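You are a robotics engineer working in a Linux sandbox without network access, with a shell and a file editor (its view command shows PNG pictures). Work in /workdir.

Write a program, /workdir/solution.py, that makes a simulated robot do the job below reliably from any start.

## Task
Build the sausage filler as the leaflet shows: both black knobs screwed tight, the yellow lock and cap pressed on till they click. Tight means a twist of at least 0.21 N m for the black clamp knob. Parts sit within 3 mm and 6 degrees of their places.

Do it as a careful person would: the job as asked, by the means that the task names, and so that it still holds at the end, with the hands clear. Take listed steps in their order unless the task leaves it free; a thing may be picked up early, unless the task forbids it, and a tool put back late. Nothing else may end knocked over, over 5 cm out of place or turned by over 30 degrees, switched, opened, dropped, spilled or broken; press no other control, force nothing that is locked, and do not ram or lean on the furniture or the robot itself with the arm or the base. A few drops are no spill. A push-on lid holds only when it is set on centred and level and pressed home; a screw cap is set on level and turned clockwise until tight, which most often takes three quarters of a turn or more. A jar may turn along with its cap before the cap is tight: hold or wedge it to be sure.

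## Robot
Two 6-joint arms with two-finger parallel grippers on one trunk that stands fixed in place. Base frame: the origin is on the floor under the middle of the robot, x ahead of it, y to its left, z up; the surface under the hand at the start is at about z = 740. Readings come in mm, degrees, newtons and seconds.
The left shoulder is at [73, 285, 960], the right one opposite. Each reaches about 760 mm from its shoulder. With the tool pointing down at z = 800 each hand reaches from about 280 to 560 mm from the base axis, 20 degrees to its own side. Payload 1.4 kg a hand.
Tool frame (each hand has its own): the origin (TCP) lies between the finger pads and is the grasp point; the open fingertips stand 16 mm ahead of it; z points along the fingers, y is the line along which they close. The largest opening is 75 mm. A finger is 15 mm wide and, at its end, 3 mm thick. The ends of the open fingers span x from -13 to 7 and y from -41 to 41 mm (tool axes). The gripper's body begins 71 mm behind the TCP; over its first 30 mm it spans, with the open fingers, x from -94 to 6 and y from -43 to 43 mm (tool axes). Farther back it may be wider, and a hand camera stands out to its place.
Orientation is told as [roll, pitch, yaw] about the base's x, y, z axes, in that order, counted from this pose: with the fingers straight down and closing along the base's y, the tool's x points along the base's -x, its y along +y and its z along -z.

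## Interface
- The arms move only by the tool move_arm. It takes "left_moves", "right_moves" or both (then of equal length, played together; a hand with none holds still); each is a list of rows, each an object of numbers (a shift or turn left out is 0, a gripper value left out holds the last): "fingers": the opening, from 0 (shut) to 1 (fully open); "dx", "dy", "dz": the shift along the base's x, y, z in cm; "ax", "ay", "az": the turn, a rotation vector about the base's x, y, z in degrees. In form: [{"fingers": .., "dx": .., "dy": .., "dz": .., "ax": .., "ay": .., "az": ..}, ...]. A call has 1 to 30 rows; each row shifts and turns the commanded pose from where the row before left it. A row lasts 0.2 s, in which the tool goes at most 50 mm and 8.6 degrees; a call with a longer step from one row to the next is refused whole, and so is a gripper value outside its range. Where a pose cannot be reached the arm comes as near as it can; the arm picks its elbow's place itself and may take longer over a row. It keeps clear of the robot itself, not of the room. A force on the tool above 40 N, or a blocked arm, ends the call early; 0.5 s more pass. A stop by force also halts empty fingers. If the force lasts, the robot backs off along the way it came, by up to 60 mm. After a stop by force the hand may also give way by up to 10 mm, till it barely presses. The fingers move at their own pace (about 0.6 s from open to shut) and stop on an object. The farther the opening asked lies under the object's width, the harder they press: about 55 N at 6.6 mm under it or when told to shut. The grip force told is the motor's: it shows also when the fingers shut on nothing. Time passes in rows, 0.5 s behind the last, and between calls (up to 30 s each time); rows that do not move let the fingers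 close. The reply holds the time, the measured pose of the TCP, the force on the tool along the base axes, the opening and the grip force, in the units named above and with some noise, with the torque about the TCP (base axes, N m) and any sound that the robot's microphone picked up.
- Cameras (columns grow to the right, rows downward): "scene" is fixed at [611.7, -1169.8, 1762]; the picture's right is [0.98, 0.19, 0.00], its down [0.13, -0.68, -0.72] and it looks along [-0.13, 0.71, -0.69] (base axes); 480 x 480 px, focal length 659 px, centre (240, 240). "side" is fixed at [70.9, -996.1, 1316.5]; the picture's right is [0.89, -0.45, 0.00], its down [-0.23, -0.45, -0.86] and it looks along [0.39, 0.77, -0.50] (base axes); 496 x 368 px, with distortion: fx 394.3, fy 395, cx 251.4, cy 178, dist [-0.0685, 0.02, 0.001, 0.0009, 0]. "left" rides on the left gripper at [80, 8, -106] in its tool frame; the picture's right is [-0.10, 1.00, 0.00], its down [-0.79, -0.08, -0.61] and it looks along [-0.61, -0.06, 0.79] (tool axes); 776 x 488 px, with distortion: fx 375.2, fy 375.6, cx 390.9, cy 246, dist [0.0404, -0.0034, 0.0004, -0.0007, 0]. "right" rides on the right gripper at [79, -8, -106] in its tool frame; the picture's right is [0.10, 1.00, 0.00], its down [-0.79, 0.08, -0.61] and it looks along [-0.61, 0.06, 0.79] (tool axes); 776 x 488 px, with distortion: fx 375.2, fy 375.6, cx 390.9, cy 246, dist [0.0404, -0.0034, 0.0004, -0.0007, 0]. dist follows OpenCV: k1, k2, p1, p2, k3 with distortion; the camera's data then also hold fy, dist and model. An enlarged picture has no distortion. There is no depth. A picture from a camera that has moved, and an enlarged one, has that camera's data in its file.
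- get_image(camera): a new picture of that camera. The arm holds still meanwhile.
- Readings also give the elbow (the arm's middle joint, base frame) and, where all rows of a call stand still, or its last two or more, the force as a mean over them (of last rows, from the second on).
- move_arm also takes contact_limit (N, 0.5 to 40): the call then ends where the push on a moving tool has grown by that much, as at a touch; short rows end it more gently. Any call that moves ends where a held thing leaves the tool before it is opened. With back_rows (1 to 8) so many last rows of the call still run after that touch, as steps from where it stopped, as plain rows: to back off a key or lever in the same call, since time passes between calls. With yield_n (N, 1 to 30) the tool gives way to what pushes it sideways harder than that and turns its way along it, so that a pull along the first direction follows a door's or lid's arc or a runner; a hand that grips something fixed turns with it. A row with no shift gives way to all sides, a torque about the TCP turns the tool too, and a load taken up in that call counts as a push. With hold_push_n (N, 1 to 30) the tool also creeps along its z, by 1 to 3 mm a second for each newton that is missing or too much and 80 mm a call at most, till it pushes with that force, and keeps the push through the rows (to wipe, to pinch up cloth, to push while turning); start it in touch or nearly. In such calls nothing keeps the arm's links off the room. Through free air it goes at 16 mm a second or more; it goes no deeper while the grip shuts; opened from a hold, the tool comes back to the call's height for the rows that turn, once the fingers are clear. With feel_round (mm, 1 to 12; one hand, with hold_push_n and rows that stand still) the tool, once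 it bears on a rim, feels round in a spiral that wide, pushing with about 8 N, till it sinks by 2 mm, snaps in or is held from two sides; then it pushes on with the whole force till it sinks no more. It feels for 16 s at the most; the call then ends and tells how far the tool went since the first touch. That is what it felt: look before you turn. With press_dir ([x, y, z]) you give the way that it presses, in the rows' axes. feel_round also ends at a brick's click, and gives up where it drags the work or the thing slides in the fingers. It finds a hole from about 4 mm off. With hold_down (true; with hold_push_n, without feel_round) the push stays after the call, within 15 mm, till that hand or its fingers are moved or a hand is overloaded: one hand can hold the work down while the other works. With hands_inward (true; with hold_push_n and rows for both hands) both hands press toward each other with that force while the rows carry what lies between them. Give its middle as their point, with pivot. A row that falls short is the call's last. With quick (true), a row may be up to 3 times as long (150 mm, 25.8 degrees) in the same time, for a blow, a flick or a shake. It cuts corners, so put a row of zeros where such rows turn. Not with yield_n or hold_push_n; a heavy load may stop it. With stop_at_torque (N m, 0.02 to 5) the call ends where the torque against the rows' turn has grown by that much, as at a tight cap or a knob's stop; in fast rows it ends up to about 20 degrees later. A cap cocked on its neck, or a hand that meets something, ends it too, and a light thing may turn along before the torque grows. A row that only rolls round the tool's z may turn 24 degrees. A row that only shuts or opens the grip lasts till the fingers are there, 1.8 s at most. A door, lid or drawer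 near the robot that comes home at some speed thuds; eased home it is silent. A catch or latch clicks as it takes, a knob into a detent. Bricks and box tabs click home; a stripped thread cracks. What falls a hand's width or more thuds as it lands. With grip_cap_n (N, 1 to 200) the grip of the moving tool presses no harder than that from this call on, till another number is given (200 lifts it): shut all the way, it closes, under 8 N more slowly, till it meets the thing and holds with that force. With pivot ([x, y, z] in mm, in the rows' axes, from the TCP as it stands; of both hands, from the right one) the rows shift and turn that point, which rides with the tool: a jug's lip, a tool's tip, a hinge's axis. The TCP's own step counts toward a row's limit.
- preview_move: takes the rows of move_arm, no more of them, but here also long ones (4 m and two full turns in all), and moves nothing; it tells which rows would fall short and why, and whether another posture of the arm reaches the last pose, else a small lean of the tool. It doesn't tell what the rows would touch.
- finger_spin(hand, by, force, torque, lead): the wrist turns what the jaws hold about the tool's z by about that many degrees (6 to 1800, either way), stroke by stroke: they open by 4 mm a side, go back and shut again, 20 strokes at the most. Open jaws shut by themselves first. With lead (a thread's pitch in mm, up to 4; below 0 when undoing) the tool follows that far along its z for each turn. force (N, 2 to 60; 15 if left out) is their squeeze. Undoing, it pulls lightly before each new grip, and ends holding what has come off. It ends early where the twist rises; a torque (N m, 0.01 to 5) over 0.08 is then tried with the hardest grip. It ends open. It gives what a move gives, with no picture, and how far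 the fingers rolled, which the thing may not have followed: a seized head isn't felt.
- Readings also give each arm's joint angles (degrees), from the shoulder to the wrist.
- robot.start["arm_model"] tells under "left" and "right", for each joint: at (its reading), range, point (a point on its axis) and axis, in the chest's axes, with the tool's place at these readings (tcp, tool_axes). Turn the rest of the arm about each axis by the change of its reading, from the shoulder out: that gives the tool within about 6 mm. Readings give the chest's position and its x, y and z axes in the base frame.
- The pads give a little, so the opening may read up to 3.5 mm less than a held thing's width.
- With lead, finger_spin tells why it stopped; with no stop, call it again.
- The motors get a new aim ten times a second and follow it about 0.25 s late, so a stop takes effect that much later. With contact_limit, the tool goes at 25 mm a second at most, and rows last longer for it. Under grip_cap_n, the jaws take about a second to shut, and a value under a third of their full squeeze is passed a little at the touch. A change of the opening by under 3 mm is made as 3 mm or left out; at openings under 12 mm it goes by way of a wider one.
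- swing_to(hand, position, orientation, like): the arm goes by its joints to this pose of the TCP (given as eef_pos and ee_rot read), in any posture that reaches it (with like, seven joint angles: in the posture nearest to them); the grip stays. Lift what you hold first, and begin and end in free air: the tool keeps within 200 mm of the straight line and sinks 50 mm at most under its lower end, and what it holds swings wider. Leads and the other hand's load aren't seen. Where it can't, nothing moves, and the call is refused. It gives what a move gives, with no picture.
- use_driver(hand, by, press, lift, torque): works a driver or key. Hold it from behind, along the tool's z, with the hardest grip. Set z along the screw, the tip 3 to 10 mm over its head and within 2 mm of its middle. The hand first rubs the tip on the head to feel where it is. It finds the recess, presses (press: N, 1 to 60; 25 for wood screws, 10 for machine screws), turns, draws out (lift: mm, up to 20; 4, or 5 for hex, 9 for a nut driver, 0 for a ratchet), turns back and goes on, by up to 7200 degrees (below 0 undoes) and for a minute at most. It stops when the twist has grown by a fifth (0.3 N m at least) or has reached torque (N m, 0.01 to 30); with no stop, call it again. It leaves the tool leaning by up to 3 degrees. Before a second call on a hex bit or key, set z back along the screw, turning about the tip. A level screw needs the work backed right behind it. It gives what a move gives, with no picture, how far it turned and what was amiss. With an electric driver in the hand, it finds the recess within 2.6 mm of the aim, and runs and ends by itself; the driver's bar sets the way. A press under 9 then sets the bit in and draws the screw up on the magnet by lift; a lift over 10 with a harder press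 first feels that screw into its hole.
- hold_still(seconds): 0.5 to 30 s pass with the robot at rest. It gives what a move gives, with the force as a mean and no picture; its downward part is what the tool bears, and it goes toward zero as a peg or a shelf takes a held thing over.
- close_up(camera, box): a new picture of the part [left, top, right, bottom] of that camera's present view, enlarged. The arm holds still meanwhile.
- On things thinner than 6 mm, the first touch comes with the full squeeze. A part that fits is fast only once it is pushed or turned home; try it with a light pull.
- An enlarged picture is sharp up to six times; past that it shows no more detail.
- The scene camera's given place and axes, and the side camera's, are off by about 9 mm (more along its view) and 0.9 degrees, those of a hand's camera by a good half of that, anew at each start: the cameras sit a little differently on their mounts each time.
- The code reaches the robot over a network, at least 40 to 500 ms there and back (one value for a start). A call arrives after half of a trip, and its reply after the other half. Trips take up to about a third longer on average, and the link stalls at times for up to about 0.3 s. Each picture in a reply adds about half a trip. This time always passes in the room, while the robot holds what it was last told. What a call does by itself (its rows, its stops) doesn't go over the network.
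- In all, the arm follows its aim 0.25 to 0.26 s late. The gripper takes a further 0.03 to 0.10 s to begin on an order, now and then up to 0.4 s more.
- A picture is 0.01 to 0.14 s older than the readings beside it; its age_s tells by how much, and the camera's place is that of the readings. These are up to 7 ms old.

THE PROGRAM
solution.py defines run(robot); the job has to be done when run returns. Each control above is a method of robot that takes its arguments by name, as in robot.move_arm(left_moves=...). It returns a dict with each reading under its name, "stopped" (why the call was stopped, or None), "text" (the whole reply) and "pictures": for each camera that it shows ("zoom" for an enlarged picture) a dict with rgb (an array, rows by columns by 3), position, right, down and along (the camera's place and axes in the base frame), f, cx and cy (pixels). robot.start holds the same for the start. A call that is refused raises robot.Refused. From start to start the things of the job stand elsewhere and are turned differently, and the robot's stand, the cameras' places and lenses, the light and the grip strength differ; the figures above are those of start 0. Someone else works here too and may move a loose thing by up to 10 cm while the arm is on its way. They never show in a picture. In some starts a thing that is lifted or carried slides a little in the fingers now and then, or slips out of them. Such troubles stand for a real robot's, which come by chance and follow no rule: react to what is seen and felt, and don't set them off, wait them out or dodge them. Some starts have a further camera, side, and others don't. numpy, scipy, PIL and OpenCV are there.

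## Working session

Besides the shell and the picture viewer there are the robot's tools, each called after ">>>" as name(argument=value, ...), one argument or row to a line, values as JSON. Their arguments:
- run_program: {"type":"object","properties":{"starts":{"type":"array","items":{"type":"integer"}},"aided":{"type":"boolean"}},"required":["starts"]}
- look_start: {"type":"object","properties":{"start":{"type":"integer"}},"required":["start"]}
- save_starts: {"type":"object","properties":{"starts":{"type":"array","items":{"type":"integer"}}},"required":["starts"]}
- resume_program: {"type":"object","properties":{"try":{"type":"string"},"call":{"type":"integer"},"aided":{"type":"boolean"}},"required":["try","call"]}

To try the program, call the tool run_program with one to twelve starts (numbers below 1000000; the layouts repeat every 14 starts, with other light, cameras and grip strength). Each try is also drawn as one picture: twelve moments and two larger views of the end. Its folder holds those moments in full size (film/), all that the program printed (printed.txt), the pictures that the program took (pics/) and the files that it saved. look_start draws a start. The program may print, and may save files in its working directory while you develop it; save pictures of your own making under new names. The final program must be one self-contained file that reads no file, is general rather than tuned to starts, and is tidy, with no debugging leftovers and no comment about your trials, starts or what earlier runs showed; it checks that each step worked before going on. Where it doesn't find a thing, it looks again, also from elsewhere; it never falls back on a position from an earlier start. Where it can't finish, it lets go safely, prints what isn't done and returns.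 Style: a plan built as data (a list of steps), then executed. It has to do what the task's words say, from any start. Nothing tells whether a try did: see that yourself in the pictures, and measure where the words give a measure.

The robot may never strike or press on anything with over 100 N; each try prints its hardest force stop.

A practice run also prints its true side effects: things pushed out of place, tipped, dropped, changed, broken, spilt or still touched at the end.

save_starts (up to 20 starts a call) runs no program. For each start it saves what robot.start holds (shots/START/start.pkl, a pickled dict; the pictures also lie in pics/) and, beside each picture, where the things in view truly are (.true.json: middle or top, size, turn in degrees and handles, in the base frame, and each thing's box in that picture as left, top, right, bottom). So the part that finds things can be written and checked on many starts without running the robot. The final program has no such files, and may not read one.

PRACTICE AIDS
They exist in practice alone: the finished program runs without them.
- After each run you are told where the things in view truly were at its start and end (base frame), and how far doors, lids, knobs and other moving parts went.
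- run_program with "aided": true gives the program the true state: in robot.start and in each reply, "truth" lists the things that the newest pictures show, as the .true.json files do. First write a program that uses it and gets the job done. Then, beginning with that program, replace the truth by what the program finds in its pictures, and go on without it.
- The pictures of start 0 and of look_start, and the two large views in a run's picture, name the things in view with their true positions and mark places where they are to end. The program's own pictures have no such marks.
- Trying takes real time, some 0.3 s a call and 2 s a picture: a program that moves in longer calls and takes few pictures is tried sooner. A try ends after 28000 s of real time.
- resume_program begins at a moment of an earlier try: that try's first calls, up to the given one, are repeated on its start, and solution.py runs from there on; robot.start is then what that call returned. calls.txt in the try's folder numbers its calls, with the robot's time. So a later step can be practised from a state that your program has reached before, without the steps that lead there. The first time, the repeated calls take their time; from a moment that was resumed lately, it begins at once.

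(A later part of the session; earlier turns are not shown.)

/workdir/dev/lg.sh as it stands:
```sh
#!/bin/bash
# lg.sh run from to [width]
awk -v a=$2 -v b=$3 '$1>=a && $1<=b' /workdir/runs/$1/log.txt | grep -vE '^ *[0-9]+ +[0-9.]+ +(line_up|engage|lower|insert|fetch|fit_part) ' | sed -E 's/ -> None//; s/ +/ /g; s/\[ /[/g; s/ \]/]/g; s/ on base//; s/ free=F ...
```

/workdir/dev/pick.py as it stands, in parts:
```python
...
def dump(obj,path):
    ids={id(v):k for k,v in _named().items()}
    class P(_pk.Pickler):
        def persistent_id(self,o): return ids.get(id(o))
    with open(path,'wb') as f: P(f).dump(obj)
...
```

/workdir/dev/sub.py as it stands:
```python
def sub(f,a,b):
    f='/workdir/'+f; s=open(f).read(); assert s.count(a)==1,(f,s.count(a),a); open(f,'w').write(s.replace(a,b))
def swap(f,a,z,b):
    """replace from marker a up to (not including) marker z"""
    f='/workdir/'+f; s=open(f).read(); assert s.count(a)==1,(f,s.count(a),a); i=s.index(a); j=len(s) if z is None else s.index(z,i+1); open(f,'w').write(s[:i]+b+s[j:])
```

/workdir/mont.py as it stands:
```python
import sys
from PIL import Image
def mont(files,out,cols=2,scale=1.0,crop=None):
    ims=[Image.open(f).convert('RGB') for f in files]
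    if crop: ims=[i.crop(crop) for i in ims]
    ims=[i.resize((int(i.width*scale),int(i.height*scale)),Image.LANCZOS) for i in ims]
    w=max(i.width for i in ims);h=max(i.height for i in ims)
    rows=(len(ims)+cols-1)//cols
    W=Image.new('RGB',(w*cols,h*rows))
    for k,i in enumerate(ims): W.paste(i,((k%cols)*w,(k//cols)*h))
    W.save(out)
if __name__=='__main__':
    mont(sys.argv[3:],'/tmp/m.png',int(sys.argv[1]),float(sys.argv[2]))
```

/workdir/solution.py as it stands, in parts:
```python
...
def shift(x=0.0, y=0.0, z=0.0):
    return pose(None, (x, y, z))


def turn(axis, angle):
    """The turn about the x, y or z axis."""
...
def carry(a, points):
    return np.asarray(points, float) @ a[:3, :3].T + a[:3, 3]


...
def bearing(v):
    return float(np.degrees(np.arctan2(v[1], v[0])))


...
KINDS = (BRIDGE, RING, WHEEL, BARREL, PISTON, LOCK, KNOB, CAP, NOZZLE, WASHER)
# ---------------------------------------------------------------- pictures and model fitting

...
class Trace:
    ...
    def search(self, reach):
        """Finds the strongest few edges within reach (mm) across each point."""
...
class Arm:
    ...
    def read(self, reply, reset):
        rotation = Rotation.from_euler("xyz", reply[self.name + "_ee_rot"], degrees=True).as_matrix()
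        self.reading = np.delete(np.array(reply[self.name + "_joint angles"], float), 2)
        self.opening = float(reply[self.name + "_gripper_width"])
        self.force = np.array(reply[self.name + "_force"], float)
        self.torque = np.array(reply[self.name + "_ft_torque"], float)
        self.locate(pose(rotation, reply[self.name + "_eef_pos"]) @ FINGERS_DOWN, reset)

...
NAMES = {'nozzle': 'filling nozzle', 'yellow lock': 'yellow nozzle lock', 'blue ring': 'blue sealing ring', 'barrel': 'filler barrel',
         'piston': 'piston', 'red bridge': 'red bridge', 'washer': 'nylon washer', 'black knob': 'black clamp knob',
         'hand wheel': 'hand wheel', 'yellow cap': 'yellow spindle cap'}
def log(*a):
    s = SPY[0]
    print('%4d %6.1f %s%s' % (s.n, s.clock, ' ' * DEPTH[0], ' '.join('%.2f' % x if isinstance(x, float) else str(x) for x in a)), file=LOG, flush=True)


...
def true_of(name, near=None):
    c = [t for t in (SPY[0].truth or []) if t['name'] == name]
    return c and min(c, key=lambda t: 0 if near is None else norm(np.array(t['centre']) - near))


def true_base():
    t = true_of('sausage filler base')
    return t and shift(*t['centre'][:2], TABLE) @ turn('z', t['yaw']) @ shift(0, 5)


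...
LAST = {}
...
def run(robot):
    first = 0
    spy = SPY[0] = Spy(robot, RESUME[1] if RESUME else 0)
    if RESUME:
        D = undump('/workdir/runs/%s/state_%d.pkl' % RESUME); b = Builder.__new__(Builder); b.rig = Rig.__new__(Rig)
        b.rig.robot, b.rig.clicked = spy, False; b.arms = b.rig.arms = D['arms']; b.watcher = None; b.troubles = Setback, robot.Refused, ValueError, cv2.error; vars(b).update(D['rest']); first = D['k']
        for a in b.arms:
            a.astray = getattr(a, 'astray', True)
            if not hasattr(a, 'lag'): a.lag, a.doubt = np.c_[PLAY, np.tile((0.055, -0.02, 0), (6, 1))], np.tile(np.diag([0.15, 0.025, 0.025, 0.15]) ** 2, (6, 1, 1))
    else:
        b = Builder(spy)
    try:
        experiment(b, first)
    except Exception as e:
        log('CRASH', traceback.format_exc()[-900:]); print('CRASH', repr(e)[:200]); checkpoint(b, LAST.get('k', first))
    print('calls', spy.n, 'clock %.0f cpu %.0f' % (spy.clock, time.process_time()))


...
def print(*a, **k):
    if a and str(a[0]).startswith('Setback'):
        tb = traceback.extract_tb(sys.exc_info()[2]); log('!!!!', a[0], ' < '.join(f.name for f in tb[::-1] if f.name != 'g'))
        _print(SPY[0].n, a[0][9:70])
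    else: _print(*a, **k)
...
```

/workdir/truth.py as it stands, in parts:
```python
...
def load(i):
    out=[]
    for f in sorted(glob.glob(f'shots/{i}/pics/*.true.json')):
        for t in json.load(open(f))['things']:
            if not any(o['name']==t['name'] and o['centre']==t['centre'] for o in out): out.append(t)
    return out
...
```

```bash
cd /workdir; grep -n '####\|!!!!' runs/041_start4/log.txt | cut -c1-170; dev/lg.sh 041_start4 325 470 210 | grep -v ' drive \| settle \| uncover\|left_at_work\| bring' | head -95
```

```text
3:  54  109.1 #### checkpoint before step 1 cpu 31
147: 194  465.1 #### checkpoint before step 2 cpu 61
150: 194  465.1 #### checkpoint before step 3 cpu 61
198: 237  562.4 #### checkpoint before step 4 cpu 72
241: 278  653.5 #### checkpoint before step 5 cpu 82
256: 288  684.8 #### checkpoint before step 6 cpu 84
296: 324  748.2 #### checkpoint before step 7 cpu 94
337: 363  818.0 #### checkpoint before step 8 cpu 103
375: 383  854.6  !!!! Setback: the piston cannot be taken. fetch < bring < fit_part < do
517: 659 1411.3  !!!! Setback: the piston does not go in. engage < insert < fit_part < do
518: 659 1411.3 #### FAILED fit part (piston)
519: 659 1411.3 #### checkpoint before step 8 cpu 153
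 328 762.1 sight left barrel  16 -> True sup 0.88/129 err [0.3 3.3 -0.3] est [243.6 188.8 55.5] true [246.5 182.4 55] tilt 0.1/0 yaw 30.2/14.0
 329 764.9 glide left [603.4 370.5 863.8] -> True miss [2 -0.2 3.9 0 -0.4 -0.2] F [0 -0 3]
 330 764.9 sight left barrel  5 -> True sup 0.58/263 err [0.3 3.3 -0.3] est [243.6 188.7 55.5] true [246.5 182.4 55] tilt 0.1/0 yaw 30.2/14.0
 330 764.9 grasp left barrel  40.00
 332 769.6 glide left [603.3 370.4 847.9] 6 -> True miss [2 -0.5 2.4 -0.1 -0.5 -0.1] F [0 -0 3]
 336 775 sight_held left 6 -> True sup 0.94/112 open 3.7 err [0.9 2.2 1.4] tilt 1.1
 336 775 =take -> True opening 3.7
 338 781.3 sight_held left 8 -> True sup 0.91/113 open 3.7 err [2.1 -0.4 0.3] tilt 0.5
 339 789.4 watch left [0 0 67.1] 22 right
 341 789.4 sight_held left 4 <<run_path>.View object at 0x7fdad0585150> -> True sup 0.92/112 open 3.7 err [2.5 -1.7 -0.1] tilt 0.4
 343 789.4 compare left barrel [0 0 67.1] -> True sup 0.77/1090 0.85/353 true [-0.1 -0.9 138] relerr [0.3 -0.3 -0.2] base [2.5 -1.9 -0.2 -0.5] tilt 0.3/0 yaw -30.0/-49
 344 795.3 glide left [441.4 139.8 917.1] 4 -> True miss [-1.1 1.3 -2.1 -0.1 0.2 0.1] F [-0 -0 1]
 347 796.8 sight_held left 4 <<run_path>.View object at 0x7fdad0585d50> -> True sup 0.92/112 open 3.7 err [2.4 -1.1 0.5] tilt 0.4
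 349 796.8 compare left barrel [0 0 67.1] None -> True sup 0.76/985 0.87/370 true [-0.1 -0.9 126] relerr [0.3 0.4 0] base [2.3 -1.8 0.1 -0.4] tilt 0.3/0 yaw -30.2/-50
 355 810.9 dip miss [-1.4 1.4 -0.2 0.4 0.3 0.1] dq [-0.02, 1.39, 0.06, -0.51, -0.3, 0.02] F [-3 0 0]
 355 810.9 =engage -> [0 0 59.1] offset [-0.8 0 2.5 0.4 0.6 -0.4]
 356 812.7 glide left [441.1 139.4 905.4] 5 force=[0 0 0] -> True miss [-0.7 -0.5 0.5 -0.1 0.1 -0.4] F [6 -3 -2]
 356 812.7 =lower -> True offset [0.9 0.4 -0.6 0.1 -0.2 0.4]
 357 814.3 glide left [441.7 140 904.9] -> True miss [0.6 -0.1 0.4 -0.1 -0.1 0.1] F [4 -2 -1]
 359 818 let_go left  30 
 363 818 compare left barrel [-0 -0 169.1] -> True sup 0.80/718 0.89/431 true [0.2 0.1 114] relerr [0.3 0.3 -0.1] base [2.5 0 -0.6 -0.3] tilt 0.1/0 yaw -30.0/-49
 363 818 inspect left barrel  -> True hue 0.86/100 0.95/98 0.80/75 0.91/46
 363 818 #### checkpoint before step 8 cpu 103
 363 818 do fit_part piston
 363 818 take piston Move(left tilt 47->47 cost 5.3)
 368 834.9 sight_square left piston sup 0.77/56 yaw 22.6 true 23.0
 368 834.9 sight left piston  16 -> True sup 0.77/56 err [0.3 1.3 0.4] est [342.9 325.4 88.3] true [346.3 321.5 89] tilt 0.0/0 yaw 22.6/23.0
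 368 834.9 =take -> False opening 55.8
 368 834.9 take piston Move(left tilt 47->47 cost 5.5)
 371 839.1 sight_square left piston sup 0.63/52 yaw 67.3 true 23.0
 371 839.1 sight left piston  16 -> True sup 0.63/52 err [10.2 3.2 1.8] est [353 325.1 89.6] true [346.3 321.5 89] tilt 0.0/0 yaw -112.7/23.0
 371 839.1 =take -> False opening 55.8
 371 839.1 take piston Move(left tilt 53->53 cost 5.4)
 374 843.2 sight_square left piston sup 0.75/53 yaw 20.1 true 23.0
 374 843.2 sight left piston  16 -> True sup 0.75/53 err [7.2 4.1 1.2] est [350.3 326.6 89] true [346.3 321.5 89] tilt 0.0/0 yaw -69.9/23.0
 374 843.2 =take -> False opening 55.8
 374 843.2 take piston Move(left tilt 53->53 cost 6.0)
 377 847.2 sight_square left piston sup 0.70/52 yaw 36.8 true 23.0
 377 847.2 sight left piston  16 -> True sup 0.70/52 err [8 2.9 0.4] est [350.8 325.2 88.2] true [346.3 321.5 89] tilt 0.0/0 yaw -53.2/23.0
 377 847.2 =take -> False opening 55.8
 377 847.2 take piston Move(left tilt 53->53 cost 5.5)
 380 850.3 sight_square left piston sup 0.67/52 yaw 2.8 true 23.0
 380 850.3 sight left piston  16 -> True sup 0.67/52 err [9.2 2.2 1] est [351.8 324.3 88.9] true [346.3 321.5 89] tilt 0.0/0 yaw -87.2/23.0
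 380 850.3 =take -> False opening 55.8
 380 850.3 take piston Move(left tilt 53->53 cost 5.8)
 383 854.6 sight_square left piston sup 0.70/52 yaw 20.1 true 23.0
 383 854.6 sight left piston  16 -> True sup 0.70/52 err [4.6 4.3 0.5] est [347.8 327.4 88.3] true [346.3 321.5 89] tilt 0.0/0 yaw 20.1/23.0
 383 854.6 =take -> False opening 55.8
 383 854.6 back_out
 390 872 look_round
 413 910.3 =look_round base err [-0.4 -0 0 0 0 -0.5] at [429.5 98.8] yaw 12 lacks []
 413 910.3 take piston Move(left tilt 53->53 cost 5.9)
 417 922.1 sight_square left piston sup 0.75/52 yaw 21.6 true 23.0
 417 922.1 sight left piston  16 -> True sup 0.75/52 err [5 0.9 1] est [348.7 324.6 90] true [346.3 321.5 89] tilt 0.0/0 yaw -68.4/23.0
 418 926.4 glide left [697.4 491.3 885.3] -> True miss [0.8 0.5 4.1 0.2 -0.2 0.4] F [12 6 0]
 420 926.4 sight_square left piston sup 0.79/47 yaw 24 true 23.0
 420 926.4 sight left piston  5 -> True sup 0.79/47 err [8.7 -0.2 2.5] est [352.1 322.7 91.5] true [346.3 321.5 89] tilt 0.0/0 yaw -66.0/23.0
 420 926.4 grasp left piston  40.00
 423 934.3 glide left [701.1 490.1 870.9] 6 -> True miss [0.9 0.9 3.2 0.1 -0.5 -0.1] F [-2 0 3]
 427 940 sight_held left 6 -> True sup 0.65/45 open 12.6 err [10.6 -0.3 3.8] tilt 1.3
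 427 940 =take -> True opening 12.6
 429 947.3 sight_held left 8 -> True sup 0.59/46 open 12.6 err [12 -3.6 2] tilt 0.2
 430 954.4 watch left [0 0 169.1] 124 right
 432 954.4 sight_held left 4 <<run_path>.View object at 0x7fdad0585d50> -> True sup 0.66/45 open 12.6 err [11.1 -3.2 2.7] tilt 0.2
 434 954.4 compare left piston [0 0 169.1] -> True sup 0.76/488 0.66/328 true [-12.6 7.1 273] relerr [-2.3 -1.8 1.6] base [11.5 -0.1 0.5 -0.3] tilt 1.0/1 yaw -90.4/-3
 435 960.8 glide left [439.1 99.7 1038.6] 4 -> True miss [0.7 -2.9 -2.8 -0.1 0.2 -0.1] F [-6 3 -6]
 440 965.5 sight_held left 4 <<run_path>.View object at 0x7fdab63624d0> -> True sup 0.76/42 open 12.6 err [8.1 -2.1 -0.6] tilt 1.4
 442 965.5 compare left piston [0 0 169.1] barrel -> True sup 0.67/299 0.75/336 0.83/191 true [3.5 1.4 261] relerr [-4.2 -3.1 2.9] base [10.6 0.9 -4.1 -0.5] tilt 0.3/0 yaw -90.8/-3
 447 978.3 dip miss [-1.3 -0.4 -8.8 0.7 1.3 -0.2] dq [-0.09, 0.76, -0.22, -0.41, 0.15, -0.01] F [-7 4 -2]
 448 984.8 stir left [-0.2 -0.3 59.1] offset [1.7 -8.6 112.4 -0.9 -0.3 -0.6] F [-4 1 -1]
 449 987.5 dip miss [-2.6 0.6 -8.8 0.4 1.2 -0] dq [-0.02, 0.84, -0.86, -0.05, 0.19, -0.26] F [-6 2 -4]
 450 989.3 dip miss [-0.2 -0.2 -0.3 -0 -0 -0] dq [-0.03, -0.25, -0.13, 0.11, 0.0, -0] F [4 -2 -4]
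 453 991.6 sight_held left 4 <<run_path>.View object at 0x7fdad05851d0> -> True sup 0.69/42 open 12.6 err [6.2 -1.4 -1.1] tilt 0.9
 455 991.6 compare left piston [0 0 169.1] barrel -> True sup 0.70/316 0.74/333 0.83/196 true [4.7 2.1 261] relerr [-3.7 -3 2.7] base [9.7 1.9 -4.1 -0.7] tilt 0.3/0 yaw -90.3/-2
 457 999.8 dip miss [1.5 -1.6 -8.6 0.4 1 0] dq [-0.04, 0.35, 0.02, 0.12, 0.07, -0.2] F [-5 2 0]
 458 1006.4 stir left [-0.2 -0.5 59.1] offset [-8.5 2.9 96.3 1.2 2.2 -0.2] F [-4 2 -6]
 459 1010.1 dip miss [-3.7 2.4 -5.3 0.5 1 0.1] dq [0.02, -2.54, -0.66, -0.66, 0.02, -0.09] F [1 -0 -6]
 462 1011.8 sight_held left 4 <<run_path>.View object at 0x7fdab6362850> -> True sup 0.67/41 open 12.6 err [6.2 -1.5 -0.5] tilt 1.0
 464 1011.8 compare left piston [0 0 169.1] barrel -> True sup 0.64/323 0.71/330 0.77/193 true [4.2 4.3 260] relerr [-4.9 -4.7 4.4] base [11.3 4.4 -5.6 -0.5] tilt 0.3/0 yaw -89.8/-2
 466 1020.1 dip miss [-3.4 1.1 -10.7 0.7 2 0] dq [0.04, 0.84, -0.32, -1.1, 0.31, -0.37] F [-5 3 -2]
 467 1026.6 stir left [-0.3 -0 59.1] offset [-0.5 -1.8 113.9 -0.1 0.1 -0.6] F [-5 1 -0]
 468 1029.6 dip miss [-1.3 -0 -10.5 0.6 1.3 -0.2] dq [-0.01, 0.59, -0.64, -0.02, 0.22, -0.03] F [-6 4 -2]
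 469 1031.2 dip miss [-0.1 0.1 0.1 -0 -0.1 -0] dq [0.02, 0.01, -0.1, 0.09, 0.01, 0.01] F [-5 3 -4]
```

```bash
cd /workdir; ls runs/041_start4/ov | awk -F_ '$1>=366 && $1<=456' | tr '\n' ' '; python3 mont.py 3 0.6 runs/041_start4/ov/{0368,0371,0374,0377,0380,0420}_square.jpg runs/041_start4/ov/0427_held.jpg runs/041_start4/ov/0429_held.jpg; cp /tmp/m.png /tmp/m1.png; python3 mont.py 1 0.9 runs/041_start4/ov/0442_cmp.jpg
```

```text
0368_sight.jpg 0368_square.jpg 0371_sight.jpg 0371_square.jpg 0374_sight.jpg 0374_square.jpg 0377_sight.jpg 0377_square.jpg 0380_sight.jpg 0380_square.jpg 0383_sight.jpg 0383_square.jpg 0417_sight.jpg 0417_square.jpg 0420_sight.jpg 0420_square.jpg 0427_held.jpg 0429_held.jpg 0432_held.jpg 0434_cmp.jpg 0440_held.jpg 0442_cmp.jpg 0453_held.jpg 0455_cmp.jpg 
```

View /tmp/m1.png

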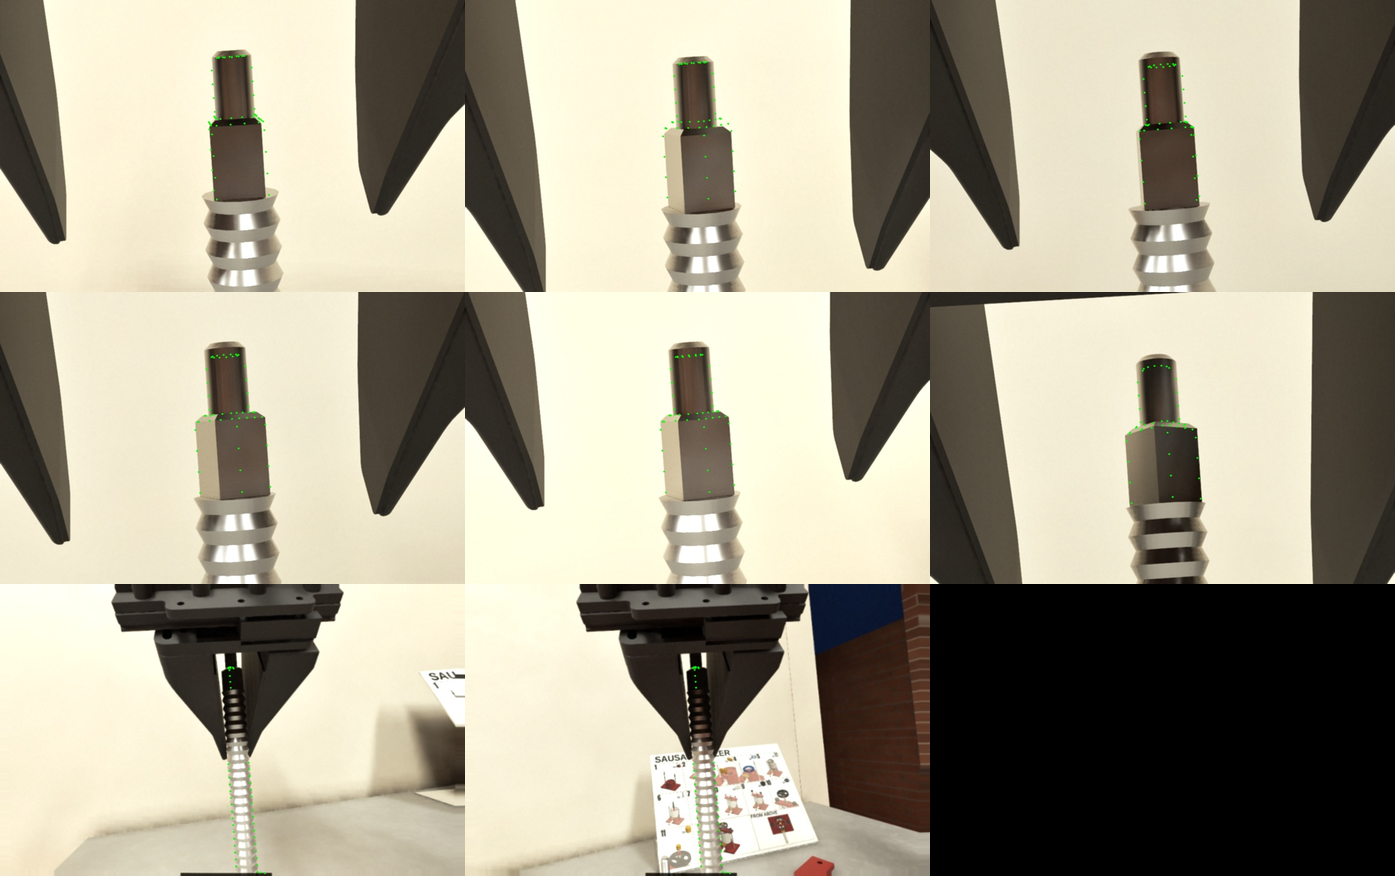

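View /tmp/m.png

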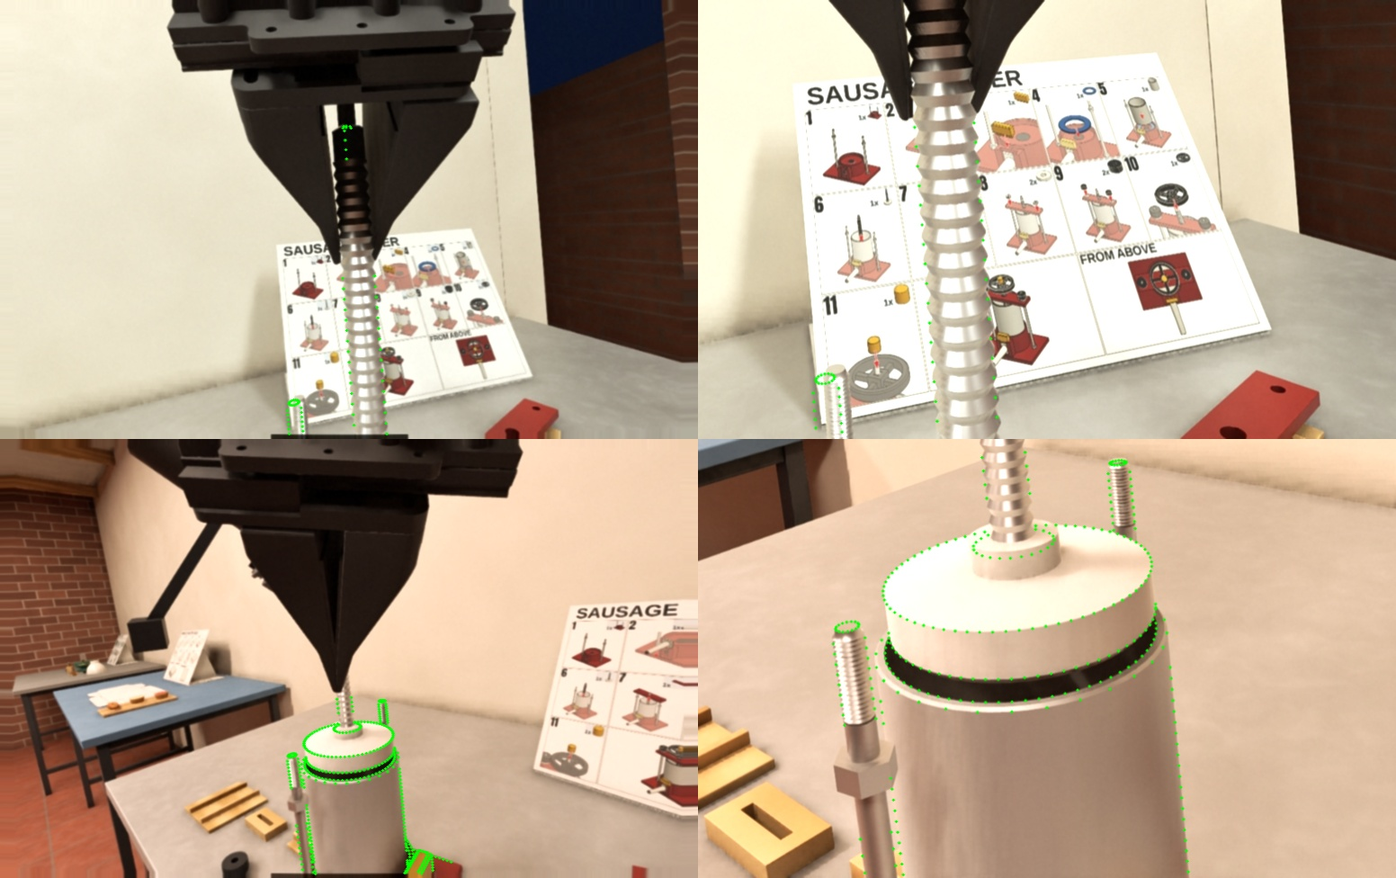

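```bash
cd /workdir; ls runs/041_start4; ls runs/041_start4/pics | head -8; ls runs/041_start4/pics | wc -l; du -sh runs; df -h /workdir | tail -1; head -c 600 runs/041_start4/pics/$(ls runs/041_start4/pics | grep json | tail -1); echo; head -5 runs/041_start4/calls.txt | cut -c1-200; head -24 runs/041_start4/replies.txt | cut -c1-200
```

```text
calls.txt
film
film.png
lag.txt
log.txt
ov
pics
printed.txt
replies.txt
solution.py
state_194.pkl
state_237.pkl
state_278.pkl
state_288.pkl
state_324.pkl
state_363.pkl
state_54.pkl
state_659.pkl
000_left.json
000_left.png
000_right.json
000_right.png
000_scene.json
000_scene.png
000_side.json
000_side.png
430
2.3G	runs
/dev/vda        252G  3.8G   78G   5% /
{"position": [242.2, -113.7, 1041.6], "right": [-0.7408, 0.6665, 0.0838], "down": [0.1697, 0.0651, 0.9833], "along": [0.6499, 0.7427, -0.1612], "f": 1129.8, "cx": 435.0, "cy": 599.4, "age_s": 0.018}
1 3.1 s move_arm
2 3.3 s get_image
3 3.7 s get_image
4 6.1 s move_arm
5 6.4 s get_image
1 move_arm {} clock: 3.1
left_eef_pos: [289.5, 301.3, 989.6]
left_ee_rot: [0.1, 3.1, 0.2]
left_force: [5.9, -1.6, 1.2]
left_mean force: [5.42, -1.19, 1.91]
left_ft_torque: [-0.04, -0.07, 0.07]
left_gripper_width: 75.1
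left_grasp_force: 0.2
left_joint angles: [-0.2, 3.1, 0.0, 99.8, 80.2, 90.1, 0.0]
left_elbow: [94.0, 299.8, 1224.0]
right_eef_pos: [289.5, -301.4, 990.2]
right_ee_rot: [-0.4, 2.9, -0.2]
right_force: [5.0, 1.3, 2.4]
right_mean force: [5.57, 1.24, 2.36]
right_ft_torque: [0.06, 0.08, -0.04]
right_gripper_width: 75.1
right_grasp_force: 0.1
right_joint angles: [-0.1, 2.9, 0.0, 99.9, 80.1, 90.4, 0.1]
right_elbow: [93.0, -300.1, 1224.0]
left joints allow a turn about the tool's z of: [120.0, -120.0]
right joints allow a turn about the tool's z of: [120.0, -120.0]
chest position: [0.1, -0.1, 960.1]
chest axes: [[1.0, 0.0, 0.0], [0.0, 1.0, 0.0], [0.0, 0.0, 1.0]]
4 move_arm {} clock: 6.1
```

```bash
cd /workdir; grep -n '!!!!\|MOVED' runs/041_start12/log.txt | cut -c1-170; dev/lg.sh 041_start12 780 820 210 | grep -v ' drive \| settle \| uncover\|left_at_work\| bring' | head -30; echo; for s in 8 20; do grep -h "blue ring" runs/041_start$s/log.txt | grep "compare\|inspect\|take\|sight" | sed -E 's/ +/ /g; s/<<run.*>//' | cut -c1-200 | head -14; echo; done; for s in 2 3 4 12; do grep -h "blue ring" runs/041_start$s/log.txt | grep "compare\|take" | sed -E 's/ +/ /g' | cut -c1-200 | tail -3; done
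```

```text
46:  93  215.7     MOVED sausage filler base [515.0, -150.0, 841.0] [486.0, -148.0, 841.0]
48:  94  218.7     MOVED sausage filler base [486.0, -148.0, 841.0] [459.0, -154.0, 841.0]
50:  95  221.7     MOVED sausage filler base [459.0, -154.0, 841.0] [434.0, -160.0, 841.0]
52:  96  224.7     MOVED sausage filler base [434.0, -160.0, 841.0] [410.0, -167.0, 841.0]
679: 790 1590.6  !!!! Setback: the black knob is not where it was. take < fetch < bring < fit_part < do
690: 819 1638.6  !!!! Setback: the black knob cannot be moved. park < fetch < bring < fit_part < do
 783 1574.9 wring right [474.4 -203.6 922.3] -> True Tz 0.46
 784 1576.4 glide right [472.5 -201.4 940.9] -> True miss [-0 -0.1 -0 0 0 -0.2] F [1 0 -0]
 787 1584.4 #### checkpoint before step 14 cpu 175
 787 1584.4 do fit_part black knob
 787 1584.4 take black knob Move(right tilt 34->34 cost 3.0)
 789 1590.6 ! swing_to {'hand': 'right', 'position': [566.3431982193714, -593.5926114460392, 771.4661137050416], 'orientation': [-0.3184665608444733, -30.62531240751964, -31.287873402402138], 'like': [-29.90548
 790 1590.6 sight right black knob  16 -> False sup 0.18/123 err [-61.4 7.5 2.5] est [364.2 -283.7 10.7] true [419.8 -264.9 8] tilt 0.0/0 yaw -30.0/178.0
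 790 1590.6 back_out
 796 1604.3 look_round
 819 1638.6 =look_round base err [1.1 0.1 0 0 0 -0.4] at [413.7 -162.6] yaw -31 lacks []
 819 1638.6 park black knob step=fit_part black knob
 819 1638.6 #### FAILED fit part (black knob)
 819 1638.6 #### checkpoint before step 14 cpu 184

 231 538.1 take blue ring Move(left tilt 41->41 cost 3.2)
 235 549.3 sight left blue ring . 16 -> True sup 0.91/215 err [0.1 1.3 0.3] on base est [207.2 350.3 16.7] true [206.3 347. 16. ] tilt 0.0/0 yaw -0.0/-94.0
 237 552.9 sight left blue ring . 5 -> True sup 0.89/404 err [-0.1 1.4 0.5] on base est [207.1 350.6 16.8] true [206.3 347. 16. ] tilt 0.1/0 yaw -0.0/-94.0
 248 574.9 compare left blue ring [ 0. 0. 70.6] -> True sup 0.79/1314 0.89/642 true [-3.5 -1.3 86. ] relerr [ 0.1 0.4 -0.3] base [ 2.2 -0.3 0.3 0.3] tilt 0.3/0 yaw -60.5/-155
 255 583.9 compare left blue ring [ 0. 0. 70.6] None -> True sup 0.77/1199 0.85/642 true [ 0.7 -0.6 74. ] relerr [0.1 0.5 0.6] base [ 2.2 -0.1 0.4 0.2] tilt 0.2/1 yaw -59.8/-154
 269 604.2 compare left blue ring [ 0. 0. 70.6] None -> True sup 0.76/1252 0.87/642 true [-1.3 -1.6 77. ] relerr [ 0.1 -0.3 -0.4] base [3.4 0.5 0.6 0.5] tilt 1.4/1 yaw -60.6/-155
 278 616.3 compare left blue ring [ 0. -0. 59.] -> True sup 0.77/1516 0.86/689 true [-0.7 -0.8 62. ] relerr [-0.4 0.6 -0.1] base [ 2.8 -0.3 0.1 0.3] tilt 6.4/6 yaw -59.9/-153
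 278 616.3 inspect left blue ring . -> True hue 0.87/150 0.89/150 0.81/150 0.87/150
 315 695.2 compare right blue ring [ 0. 0. 59.] -> True sup 0.83/1865 0.83/721 true [-0.7 -0.8 62. ] relerr [-0.4 0.4 -0.3] base [-1.2 -1.7 -0.3 0.1] tilt 6.6/6 yaw -74.8/-153
 315 695.2 inspect right blue ring . -> True hue 0.84/258 0.91/261 0.88/258 0.91/258
 320 695.2 compare right blue ring [-0. 0. 59.] -> True sup 0.84/1866 0.82/719 true [-0.7 -0.8 62. ] relerr [-0.4 0.3 -0.3] base [-1.1 -1.8 -0.3 0.1] tilt 6.5/6 yaw -74.7/-153
 320 695.2 inspect right blue ring . -> True hue 0.77/162 0.86/166 0.82/144 0.85/144

 228 592.0 take blue ring Move(left tilt 34->34 cost 3.5)
 232 603.0 sight left blue ring . 16 -> True sup 0.88/216 err [2.3 3.2 0.8] on base est [ 94.3 463.5 17.4] true [ 95.4 458. 16. ] tilt 0.0/0 yaw 15.0/-107.0
 234 607.0 sight left blue ring . 5 -> True sup 0.58/421 err [2.3 3.2 0.8] on base est [ 94.3 463.5 17.4] true [ 95.4 458. 16. ] tilt 0.0/0 yaw 15.0/-107.0
 245 633.4 compare left blue ring [ 0. 0. 70.6] -> True sup 0.72/1381 0.78/694 true [-4.1 1. 81. ] relerr [ 0.6 -0.1 -0.3] base [ 0.9 -3.4 1.3 0.1] tilt 1.2/2 yaw -30.9/-153
 250 641.1 compare left blue ring [ 0. 0. 70.6] None -> True sup 0.74/1288 0.78/697 true [-1.3 -0.2 76. ] relerr [ 0.1 -0.8 -1. ] base [ 2.6 -2.7 2.4 0.2] tilt 0.4/0 yaw -30.2/-152
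 263 661.9 compare left blue ring [ 0. 0. 70.6] None -> True sup 0.73/1333 0.80/697 true [ 1.1 -2.2 78. ] relerr [ 0.5 -0.7 -0.3] base [ 2.4 -3.1 2.4 0.2] tilt 1.2/1 yaw -29.8/-152
 272 677.0 compare left blue ring [ 0. 0. 70.6] None -> True sup 0.72/1363 0.78/695 true [ 2.4 -1.7 78. ] relerr [-0.1 -0.3 0. ] base [ 0.4 -3.6 1.4 0.1] tilt 0.9/0 yaw -29.5/-152
 282 692.5 compare left blue ring [ 0. 0. 70.6] None -> True sup 0.73/1357 0.77/695 true [ 0. 0.4 77. ] relerr [ 0.5 -0.9 0.1] base [ 0.8 -3.4 1.5 0.1] tilt 0.7/1 yaw -29.6/-152
 291 706.8 compare left blue ring [ 0. 0. 70.6] None -> True sup 0.74/1321 0.79/695 true [-1.1 -2.4 77. ] relerr [-0.1 0. -0.3] base [ 1.5 -3.9 2.7 0.1] tilt 1.2/1 yaw -29.9/-152
 304 728.0 compare left blue ring [-0. 0. 59.] -> True sup 0.74/1690 0.63/684 true [-1.3 -0.2 62. ] relerr [-1.4 -0.6 0. ] base [ 2.3 -2.5 2.2 0.2] tilt 5.1/7 yaw -30.3/-152
 304 728.0 inspect left blue ring . -> True hue 0.78/156 0.81/156 0.79/143 0.88/143
 341 829.1 compare right blue ring [ 0. 0. 59.] -> True sup 0.77/1422 0.53/771 true [-1.3 -0.2 62. ] relerr [ 0.1 -0.1 2. ] base [ 0.9 -3.8 -0.2 -0.1] tilt 3.1/7 yaw 74.8/-152
 341 829.1 inspect right blue ring . -> True hue 0.84/260 0.84/264 0.73/271 0.72/271
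 346 829.1 compare right blue ring [ 0. 0. 59.] -> True sup 0.77/1445 0.54/682 true [-1.3 -0.2 62. ] relerr [-1.2 -1. 0.5] base [ 0.9 -3.8 -0.1 -0.1] tilt 4.4/7 yaw 74.9/-152

 185 436.3 compare left blue ring [ 0. 0. 70.6] -> True sup 0.71/1384 0.87/702 true [-3.7 -1.6 88. ] relerr [-0.1 -0.3 -0.2] base [ 1.4 1.1 0.7 -0.3] tilt 0.2/0 yaw -30.8/-87
 191 442.9 compare left blue ring [ 0. 0. 70.6] None -> True sup 0.72/1351 0.83/702 true [ 0.5 -0. 76. ] relerr [ 0.1 -0.5 0.1] base [ 2.1 1.4 0.8 -0.5] tilt 0.1/0 yaw -29.9/-86
 200 454.2 compare left blue ring [-0. 0. 59.] -> True sup 0.73/1710 0.88/620 true [ 0.5 -0. 57. ] relerr [-0.2 0.2 -0.1] base [ 3. 1.6 1.3 -0.2] tilt 0.2/0 yaw -30.3/-85
 256 644.3 compare left blue ring [ 0. 0. 70.6] -> True sup 0.77/1456 0.88/543 true [ 1.4 -3.2 87. ] relerr [-0.1 0. -0.2] base [ 2.7 -0.2 0.8 -0.4] tilt 0.7/0 yaw 44.8/-33
 262 652.3 compare left blue ring [ 0. 0. 70.6] None -> True sup 0.76/1375 0.86/541 true [ 3.3 1.5 78. ] relerr [-0.1 -0.7 0.2] base [ 2.7 -0.1 0.6 -0.3] tilt 1.1/1 yaw 44.6/-33
 276 674.3 compare left blue ring [-0. -0. 59.] -> True sup 0.79/1641 0.90/582 true [-0.8 1.3 57. ] relerr [ 0.4 -0.7 -0.1] base [ 2.9 0.3 0.8 -0.4] tilt 0.3/0 yaw 45.1/-31
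 306 723.2 compare left blue ring [ 0. 0. 70.6] -> True sup 0.75/1458 0.90/691 true [-2. -0.4 87. ] relerr [ 0.7 0.7 -0.1] base [ 3. -1.9 -0.9 -0.4] tilt 0.6/1 yaw -29.7/-150
 311 729.7 compare left blue ring [ 0. 0. 70.6] None -> True sup 0.74/1386 0.87/688 true [-0.1 -0.9 77. ] relerr [ 0.4 -0. 0.5] base [ 2.9 -1.9 -0.8 -0.5] tilt 0.2/0 yaw -30.2/-150
 324 748.2 compare left blue ring [ 0. -0. 59.] -> True sup 0.77/1726 0.91/604 true [-1. -0.7 57. ] relerr [ 0.9 0.5 -0.1] base [ 3.4 -1.3 -1.1 -0.3] tilt 0.1/0 yaw -30.1/-148
 320 673.7 compare left blue ring [ 0. 0. 70.6] None -> True sup 0.73/1245 0.84/684 true [ 2.4 -1.2 77. ] relerr [-0.7 0.5 -0. ] base [-1. -2.5 0.3 -0.5] tilt 0.9/1 yaw -29.8/-96
 332 689.2 compare left blue ring [ 0. 0. 70.6] None -> True sup 0.73/1253 0.87/685 true [ 2.1 -2.6 77. ] relerr [-0.5 0.6 -0.3] base [-0.8 -2.1 0.1 -0.5] tilt 0.9/0 yaw -29.9/-97
 345 705.7 compare left blue ring [-0. 0. 59.] -> True sup 0.77/1625 0.90/610 true [ 0.5 -0. 57. ] relerr [ 0.1 0.2 -0.1] base [-0.9 -2.8 0. -0.4] tilt 0.3/0 yaw -30.0/-96
```

```bash
cd /workdir; cat dev/pick.py; ls runs/041_start4/pics | sed -n '9,14p;200,206p'; grep -c . runs/041_start4/calls.txt; grep -c "get_image\|close_up" runs/041_start4/calls.txt; ls -la runs/041_start4/state_363.pkl; grep -h -A3 "^chest axes" runs/041_start1/replies.txt | grep -v "^chest axes\|^--\|^left_\|^[0-9]* move_arm\|^[0-9]* swing" | sort | uniq -c | sort -rn | head -5 | cut -c1-200; grep -A3 "^308 " runs/041_start1/replies.txt | cut -c1-250; cat runs/041_start4/pics/000_left.json; ls shots | head -30
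```

```text
import pickle as _pk
def _named():
    g=globals(); d={k:v for k,v in g.items() if isinstance(v,(Kind,Shape)) or (isinstance(v,type) and v.__name__==k and k in('Arm','Scene','Part','Body','Boards','Move','Grip','Group','View','Shape','Step'))}
    d.update({'shape '+k:v.shape for k,v in list(d.items()) if isinstance(v,Kind)}); return d
def dump(obj,path):
    ids={id(v):k for k,v in _named().items()}
    class P(_pk.Pickler):
        def persistent_id(self,o): return ids.get(id(o))
    with open(path,'wb') as f: P(f).dump(obj)
def undump(path):
    d=_named()
    class U(_pk.Unpickler):
        def persistent_load(self,k): return d[k]
    with open(path,'rb') as f: return U(f).load()
002_left.json
002_left.png
003_right.json
003_right.png
006_left.json
006_left.png
351_left.png
352_zoom.json
352_zoom.png
353_zoom.json
353_zoom.png
354_zoom.json
354_zoom.png
659
211
-rw-r--r-- 1 agent agent 823274 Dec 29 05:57 runs/041_start4/state_363.pkl
     25 stops so far: 1
      3 stops so far: 2
      2 stopped in row 6 (left hand): the arm was blocked (hand on something outside); the commanded pose is now the measured one
      1 stopped in row 8 (left hand): the held thing left the tool; the commanded pose is now the measured one
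      1 stopped in row 11 (right hand): the held thing left the tool; the commanded pose is now the measured one
308 move_arm {} clock: 688.2
left_eef_pos: [457.4, 64.9, 841.8]
left_ee_rot: [-0.9, -5.3, -29.5]
left_force: [1.0, -1.3, 4.5]
{"position": [274.8, 239.8, 1083.0], "right": [0.0999, 0.9949, -0.0086], "down": [0.7881, -0.0738, 0.6111], "along": [0.6073, -0.0678, -0.7915], "f": 375.2, "cx": 390.9, "cy": 246.0, "fy": 375.6, "dist": [0.0404, -0.0034, 0.0004, -0.0007, 0], "model": "radial", "age_s": 0.018}0
1
10
11
12
13
2
3
4
5
6
7
8
9
```

```bash
cd /workdir; cat >> dev/traces.py <<'E'

# ---- cases for offline work
OLDLOG = globals().get('OLDLOG')
def nums(s): return np.array(re.findall(r'-?\d+\.?\d*', s), float)
def truth_of(self, name, part):
    if OLDLOG is None:
        b = true_base(); t = part is not None and true_of(NAMES[part.kind.name], part.middle)
        return dict(base=b if b is not None and len(b) else None, abs=np.array(t['centre']) if t else None, tilt=t.get('tilt') if t else None, yaw=t['yaw'] if t else None)
    l = [l for l in OLDLOG.get(SPY[0].n, []) if re.match(r'\s*\d+\s+[\d.]+\s+=?%s ' % name, l) and ('->' in l or 'base err' in l)]
    out = dict(base=None, abs=None, tilt=None, yaw=None)
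    if not l: return out
    l = l[-1]; m = re.search(r'base (?:err )?\[([^\]]*)\]', l)
    if m and name != 'sight':
        e = nums(m[1]); e = e[[0, 1, 2, 5]] if len(e) == 6 else e; at = self.scene.base.at
        out['base'] = shift(*(at[:3, 3] - e[:3])) @ turn('z', bearing(at[:, 0]) - e[3])
    m = re.search(r'tilt [\d.]+/(\d+) yaw -?[\d.]+/(-?[\d.]+)', l)
    if m: out['tilt'], out['yaw'] = float(m[1]), float(m[2]) + (bearing(out['base'][:, 0]) if name == 'compare' else 0)
    m = re.search(r'true \[([^\]]*)\]', l)
    if name == 'compare' and m: out['abs'] = carry(out['base'], nums(m[1]))
    m = re.search(r' err \[([^\]]*)\]', l)
    if name in ('sight', 'sight_held') and m: out['abs'] = part.middle - nums(m[1])
    return out
def record(name):
    f = getattr(Builder, name)
    def g(self, *a, **k):
        if self.scene is None or LAST.get('recording'): return f(self, *a, **k)
        os.makedirs('cases', exist_ok=True); n = SPY[0].n; S = copy.copy(self.scene)
        if name != 'look_round': S.room = S.boards = None
        args = [len(x) if isinstance(x, list) else x for x in a]
        stem = 'cases/%04d_%s' % (n, name)
        dump((self.arms, S, self.watcher, args), stem + '.pkl'); LAST['recording'] = True
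        try: r = f(self, *a, **k)
        finally: LAST['recording'] = False
        part = a[1] if name in ('sight', 'compare') else a[0].held if name == 'sight_held' else None
        try: pickle.dump(dict(truth_of(self, name, part), last=SPY[0].n, result=r), open(stem + '.true', 'wb'))
        except Exception as e: log('RECORD', repr(e))
        return r
    setattr(Builder, name, g)
for n in ('sight', 'sight_held', 'compare', 'sight_work', 'overlook', 'look_round'): record(n)
E
cat > dev/replay.py <<'E'
# replay.py run: runs that run's solution.py offline on its recorded replies; writes cases/ into the run's folder
import sys, os, re, json, glob, pickle, shutil, collections, tempfile
import numpy as np
from PIL import Image
run = '/workdir/runs/' + sys.argv[1]
replies = {}
for block in re.split(r'\n(?=\d+ (?:move_arm|swing_to) \{)', open(run + '/replies.txt').read()):
    n, name = block.split()[:2]; text = block[block.index('clock:'):]
    d = {m[1]: json.loads(m[2]) for m in re.finditer(r'^([a-z_ ]+): (\[[-\d., \[\]]*\]|-?[\d.]+)$', text, re.M)}
    m = re.search(r'^stopped.*', text, re.M); d.update(text=text, stopped=m and m[0]); replies[int(n)] = name, d
def pic(stem):
    p = json.load(open(stem + '.json')); p['rgb'] = np.array(Image.open(stem + '.png').convert('RGB')); return p
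class Robot:
    class Refused(Exception): pass
    n = 0
    def __getattr__(s, name):
        def g(**kw):
            s.n += 1
            if name in ('get_image', 'close_up'):
                cam = kw['camera'] if name == 'get_image' else 'zoom'
                return {'pictures': {cam: pic('%s/pics/%03d_%s' % (run, s.n, cam))}}
            if replies.get(s.n, ('',))[0] != name: raise SystemExit('diverged at %d' % s.n)
            return replies[s.n][1]
        return g
R = Robot(); st = int(run.split('start')[-1])
R.start = pickle.load(open('/workdir/shots/%d/start.pkl' % st, 'rb'))
old = collections.defaultdict(list)
for l in open(run + '/log.txt'):
    if l.split() and l.split()[0].isdigit(): old[int(l.split()[0])].append(l)
tmp = tempfile.mkdtemp(); os.chdir(tmp)
G = {'__name__': 'sol', 'OLDLOG': old}
import types; M = types.ModuleType('sol'); sys.modules['sol'] = M; M.OLDLOG = old
exec(compile(open(run + '/solution.py').read(), 'solution.py', 'exec'), vars(M))
try: M.run(R)
except SystemExit as e: print(e)
shutil.rmtree(run + '/cases', ignore_errors=True); shutil.move(tmp + '/cases', run + '/cases'); print(sys.argv[1], R.n, len(os.listdir(run + '/cases')) // 2, tmp)
E
echo done
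```

```text
done
```

>>> save_starts(
  starts=[20],
)

```text
shots/20: start.pkl, pics/000_scene.true.json, pics/000_right.true.json, pics/000_left.true.json, pics/000_side.true.json
```

```bash
cd /workdir; export OMP_NUM_THREADS=1 OPENBLAS_NUM_THREADS=1; time (printf '%s\n' 1 9 | xargs -P 2 -I{} python3 dev/replay.py 041_start{} 2>&1 | tail -20)
```

```text
    os.rename(src, real_dst)
    ~~~~~~~~~^^^^^^^^^^^^^^^
FileNotFoundError: [Errno 2] No such file or directory: '/tmp/tmpyez4mvfo/cases' -> '/workdir/runs/041_start9/cases'

During handling of the above exception, another exception occurred:

Traceback (most recent call last):
  File "/workdir/dev/replay.py", line 36, in <module>
    shutil.rmtree(run + '/cases', ignore_errors=True); shutil.move(tmp + '/cases', run + '/cases'); print(sys.argv[1], R.n, len(os.listdir(run + '/cases')) // 2, tmp)
                                                       ~~~~~~~~~~~^^^^^^^^^^^^^^^^^^^^^^^^^^^^^^^^
FileNotFoundError: [Errno 2] No such file or directory: '/tmp/tmpyez4mvfo/cases'
real	0m1.222s
user	0m1.578s
sys	0m0.272s
```

```bash
cd /workdir; export OMP_NUM_THREADS=1 OPENBLAS_NUM_THREADS=1; python3 dev/replay.py 041_start1 2>&1 | head -5; cat $(ls -dt /tmp/tmp*/ | head -1)log.txt | tail -12
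```

```text
CRASH FileNotFoundError(2, 'No such file or directory')
calls 4 clock 5 cpu 1
Traceback (most recent call last):
  File "solution.py", line 2876, in g
    r = f(**kw); self.n += 1; self.clock = r.get('clock', self.clock); self.truth = r.get('truth', self.truth); self.watch()
  File "/workdir/dev/replay.py", line 21, in g
    return {'pictures': {cam: pic('%s/pics/%03d_%s' % (run, s.n, cam))}}
                              ~~~^^^^^^^^^^^^^^^^^^^^^^^^^^^^^^^^^^^^^
  File "/workdir/dev/replay.py", line 12, in pic
    p = json.load(open(stem + '.json')); p['rgb'] = np.array(Image.open(stem + '.png').convert('RGB')); return p
                  ~~~~^^^^^^^^^^^^^^^^
FileNotFoundError: [Errno 2] No such file or directory: '/workdir/runs/041_start1/pics/005_left.json'

   4    5.2 #### checkpoint before step 0 cpu 1
```

```bash
cd /workdir; ls runs/041_start1/pics | grep png | head -24 | tr '\n' ' '; echo; head -22 runs/041_start1/calls.txt | tr '\n' ';'; echo;  ls runs/041_start1/pics | grep png | tail -5 | tr '\n' ' '; grep "get_image\|close" runs/041_start1/calls.txt | tail -5 | tr '\n' ';'; ls runs/041_start1/pics | grep -c png;  grep -c "get_image\|close" runs/041_start1/calls.txt
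```

```text
000_left.png 000_right.png 000_scene.png 000_side.png 002_left.png 003_right.png 006_left.png 007_right.png 009_left.png 010_right.png 015_left.png 016_right.png 019_left.png 020_right.png 022_left.png 023_right.png 026_left.png 027_right.png 029_left.png 030_right.png 033_left.png 034_right.png 037_left.png 038_right.png 
1 2.8 s move_arm;2 2.9 s get_image;3 3.0 s get_image;4 5.2 s move_arm;5 5.3 s get_image;6 5.4 s get_image;7 8.2 s move_arm;8 8.3 s get_image;9 8.4 s get_image;10 9.8 s move_arm;11 11.2 s move_arm;12 12.6 s move_arm;13 12.7 s get_image;14 12.7 s get_image;15 17.8 s move_arm;16 17.8 s get_image;17 17.9 s get_image;18 20.7 s move_arm;19 20.8 s get_image;20 20.9 s get_image;21 24.7 s move_arm;22 24.8 s get_image;
376_left.png 377_right.png 379_left.png 380_right.png 383_left.png 333 728.0 s get_image;334 728.1 s get_image;336 733.2 s get_image;337 733.3 s get_image;340 746.0 s get_image;111
107
```

```bash
cd /workdir; python3 - <<'E'
exec(open('dev/sub.py').read())
sub('dev/replay.py',"pic('%s/pics/%03d_%s' % (run, s.n, cam))","pic(stems.pop(0))")
sub('dev/replay.py',"class Robot:","stems = sorted((f[:-4] for f in glob.glob(run + '/pics/*.png') if '/000_' not in f), key=lambda f: int(f.split('/')[-1].split('_')[0]))\nclass Robot:")
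E
export OMP_NUM_THREADS=1 OPENBLAS_NUM_THREADS=1; time (printf '%s\n' 1 9 | xargs -P 2 -I{} python3 dev/replay.py 041_start{} 2>&1 | tail -20)
```

```text
310 the yellow lock has not clicked.
350 the yellow lock has not clicked.
FAILED press (yellow lock)
calls 350 clock 766 cpu 88
041_start1 350 38 /tmp/tmpcngq4_nm
260 the fingers missed the yellow lock.
536 the yellow lock does not go in.
FAILED fit part (yellow lock)
calls 536 clock 1138 cpu 107
041_start9 536 56 /tmp/tmpz1zc5wzx
real	1m50.217s
user	3m12.458s
sys	0m2.751s
```

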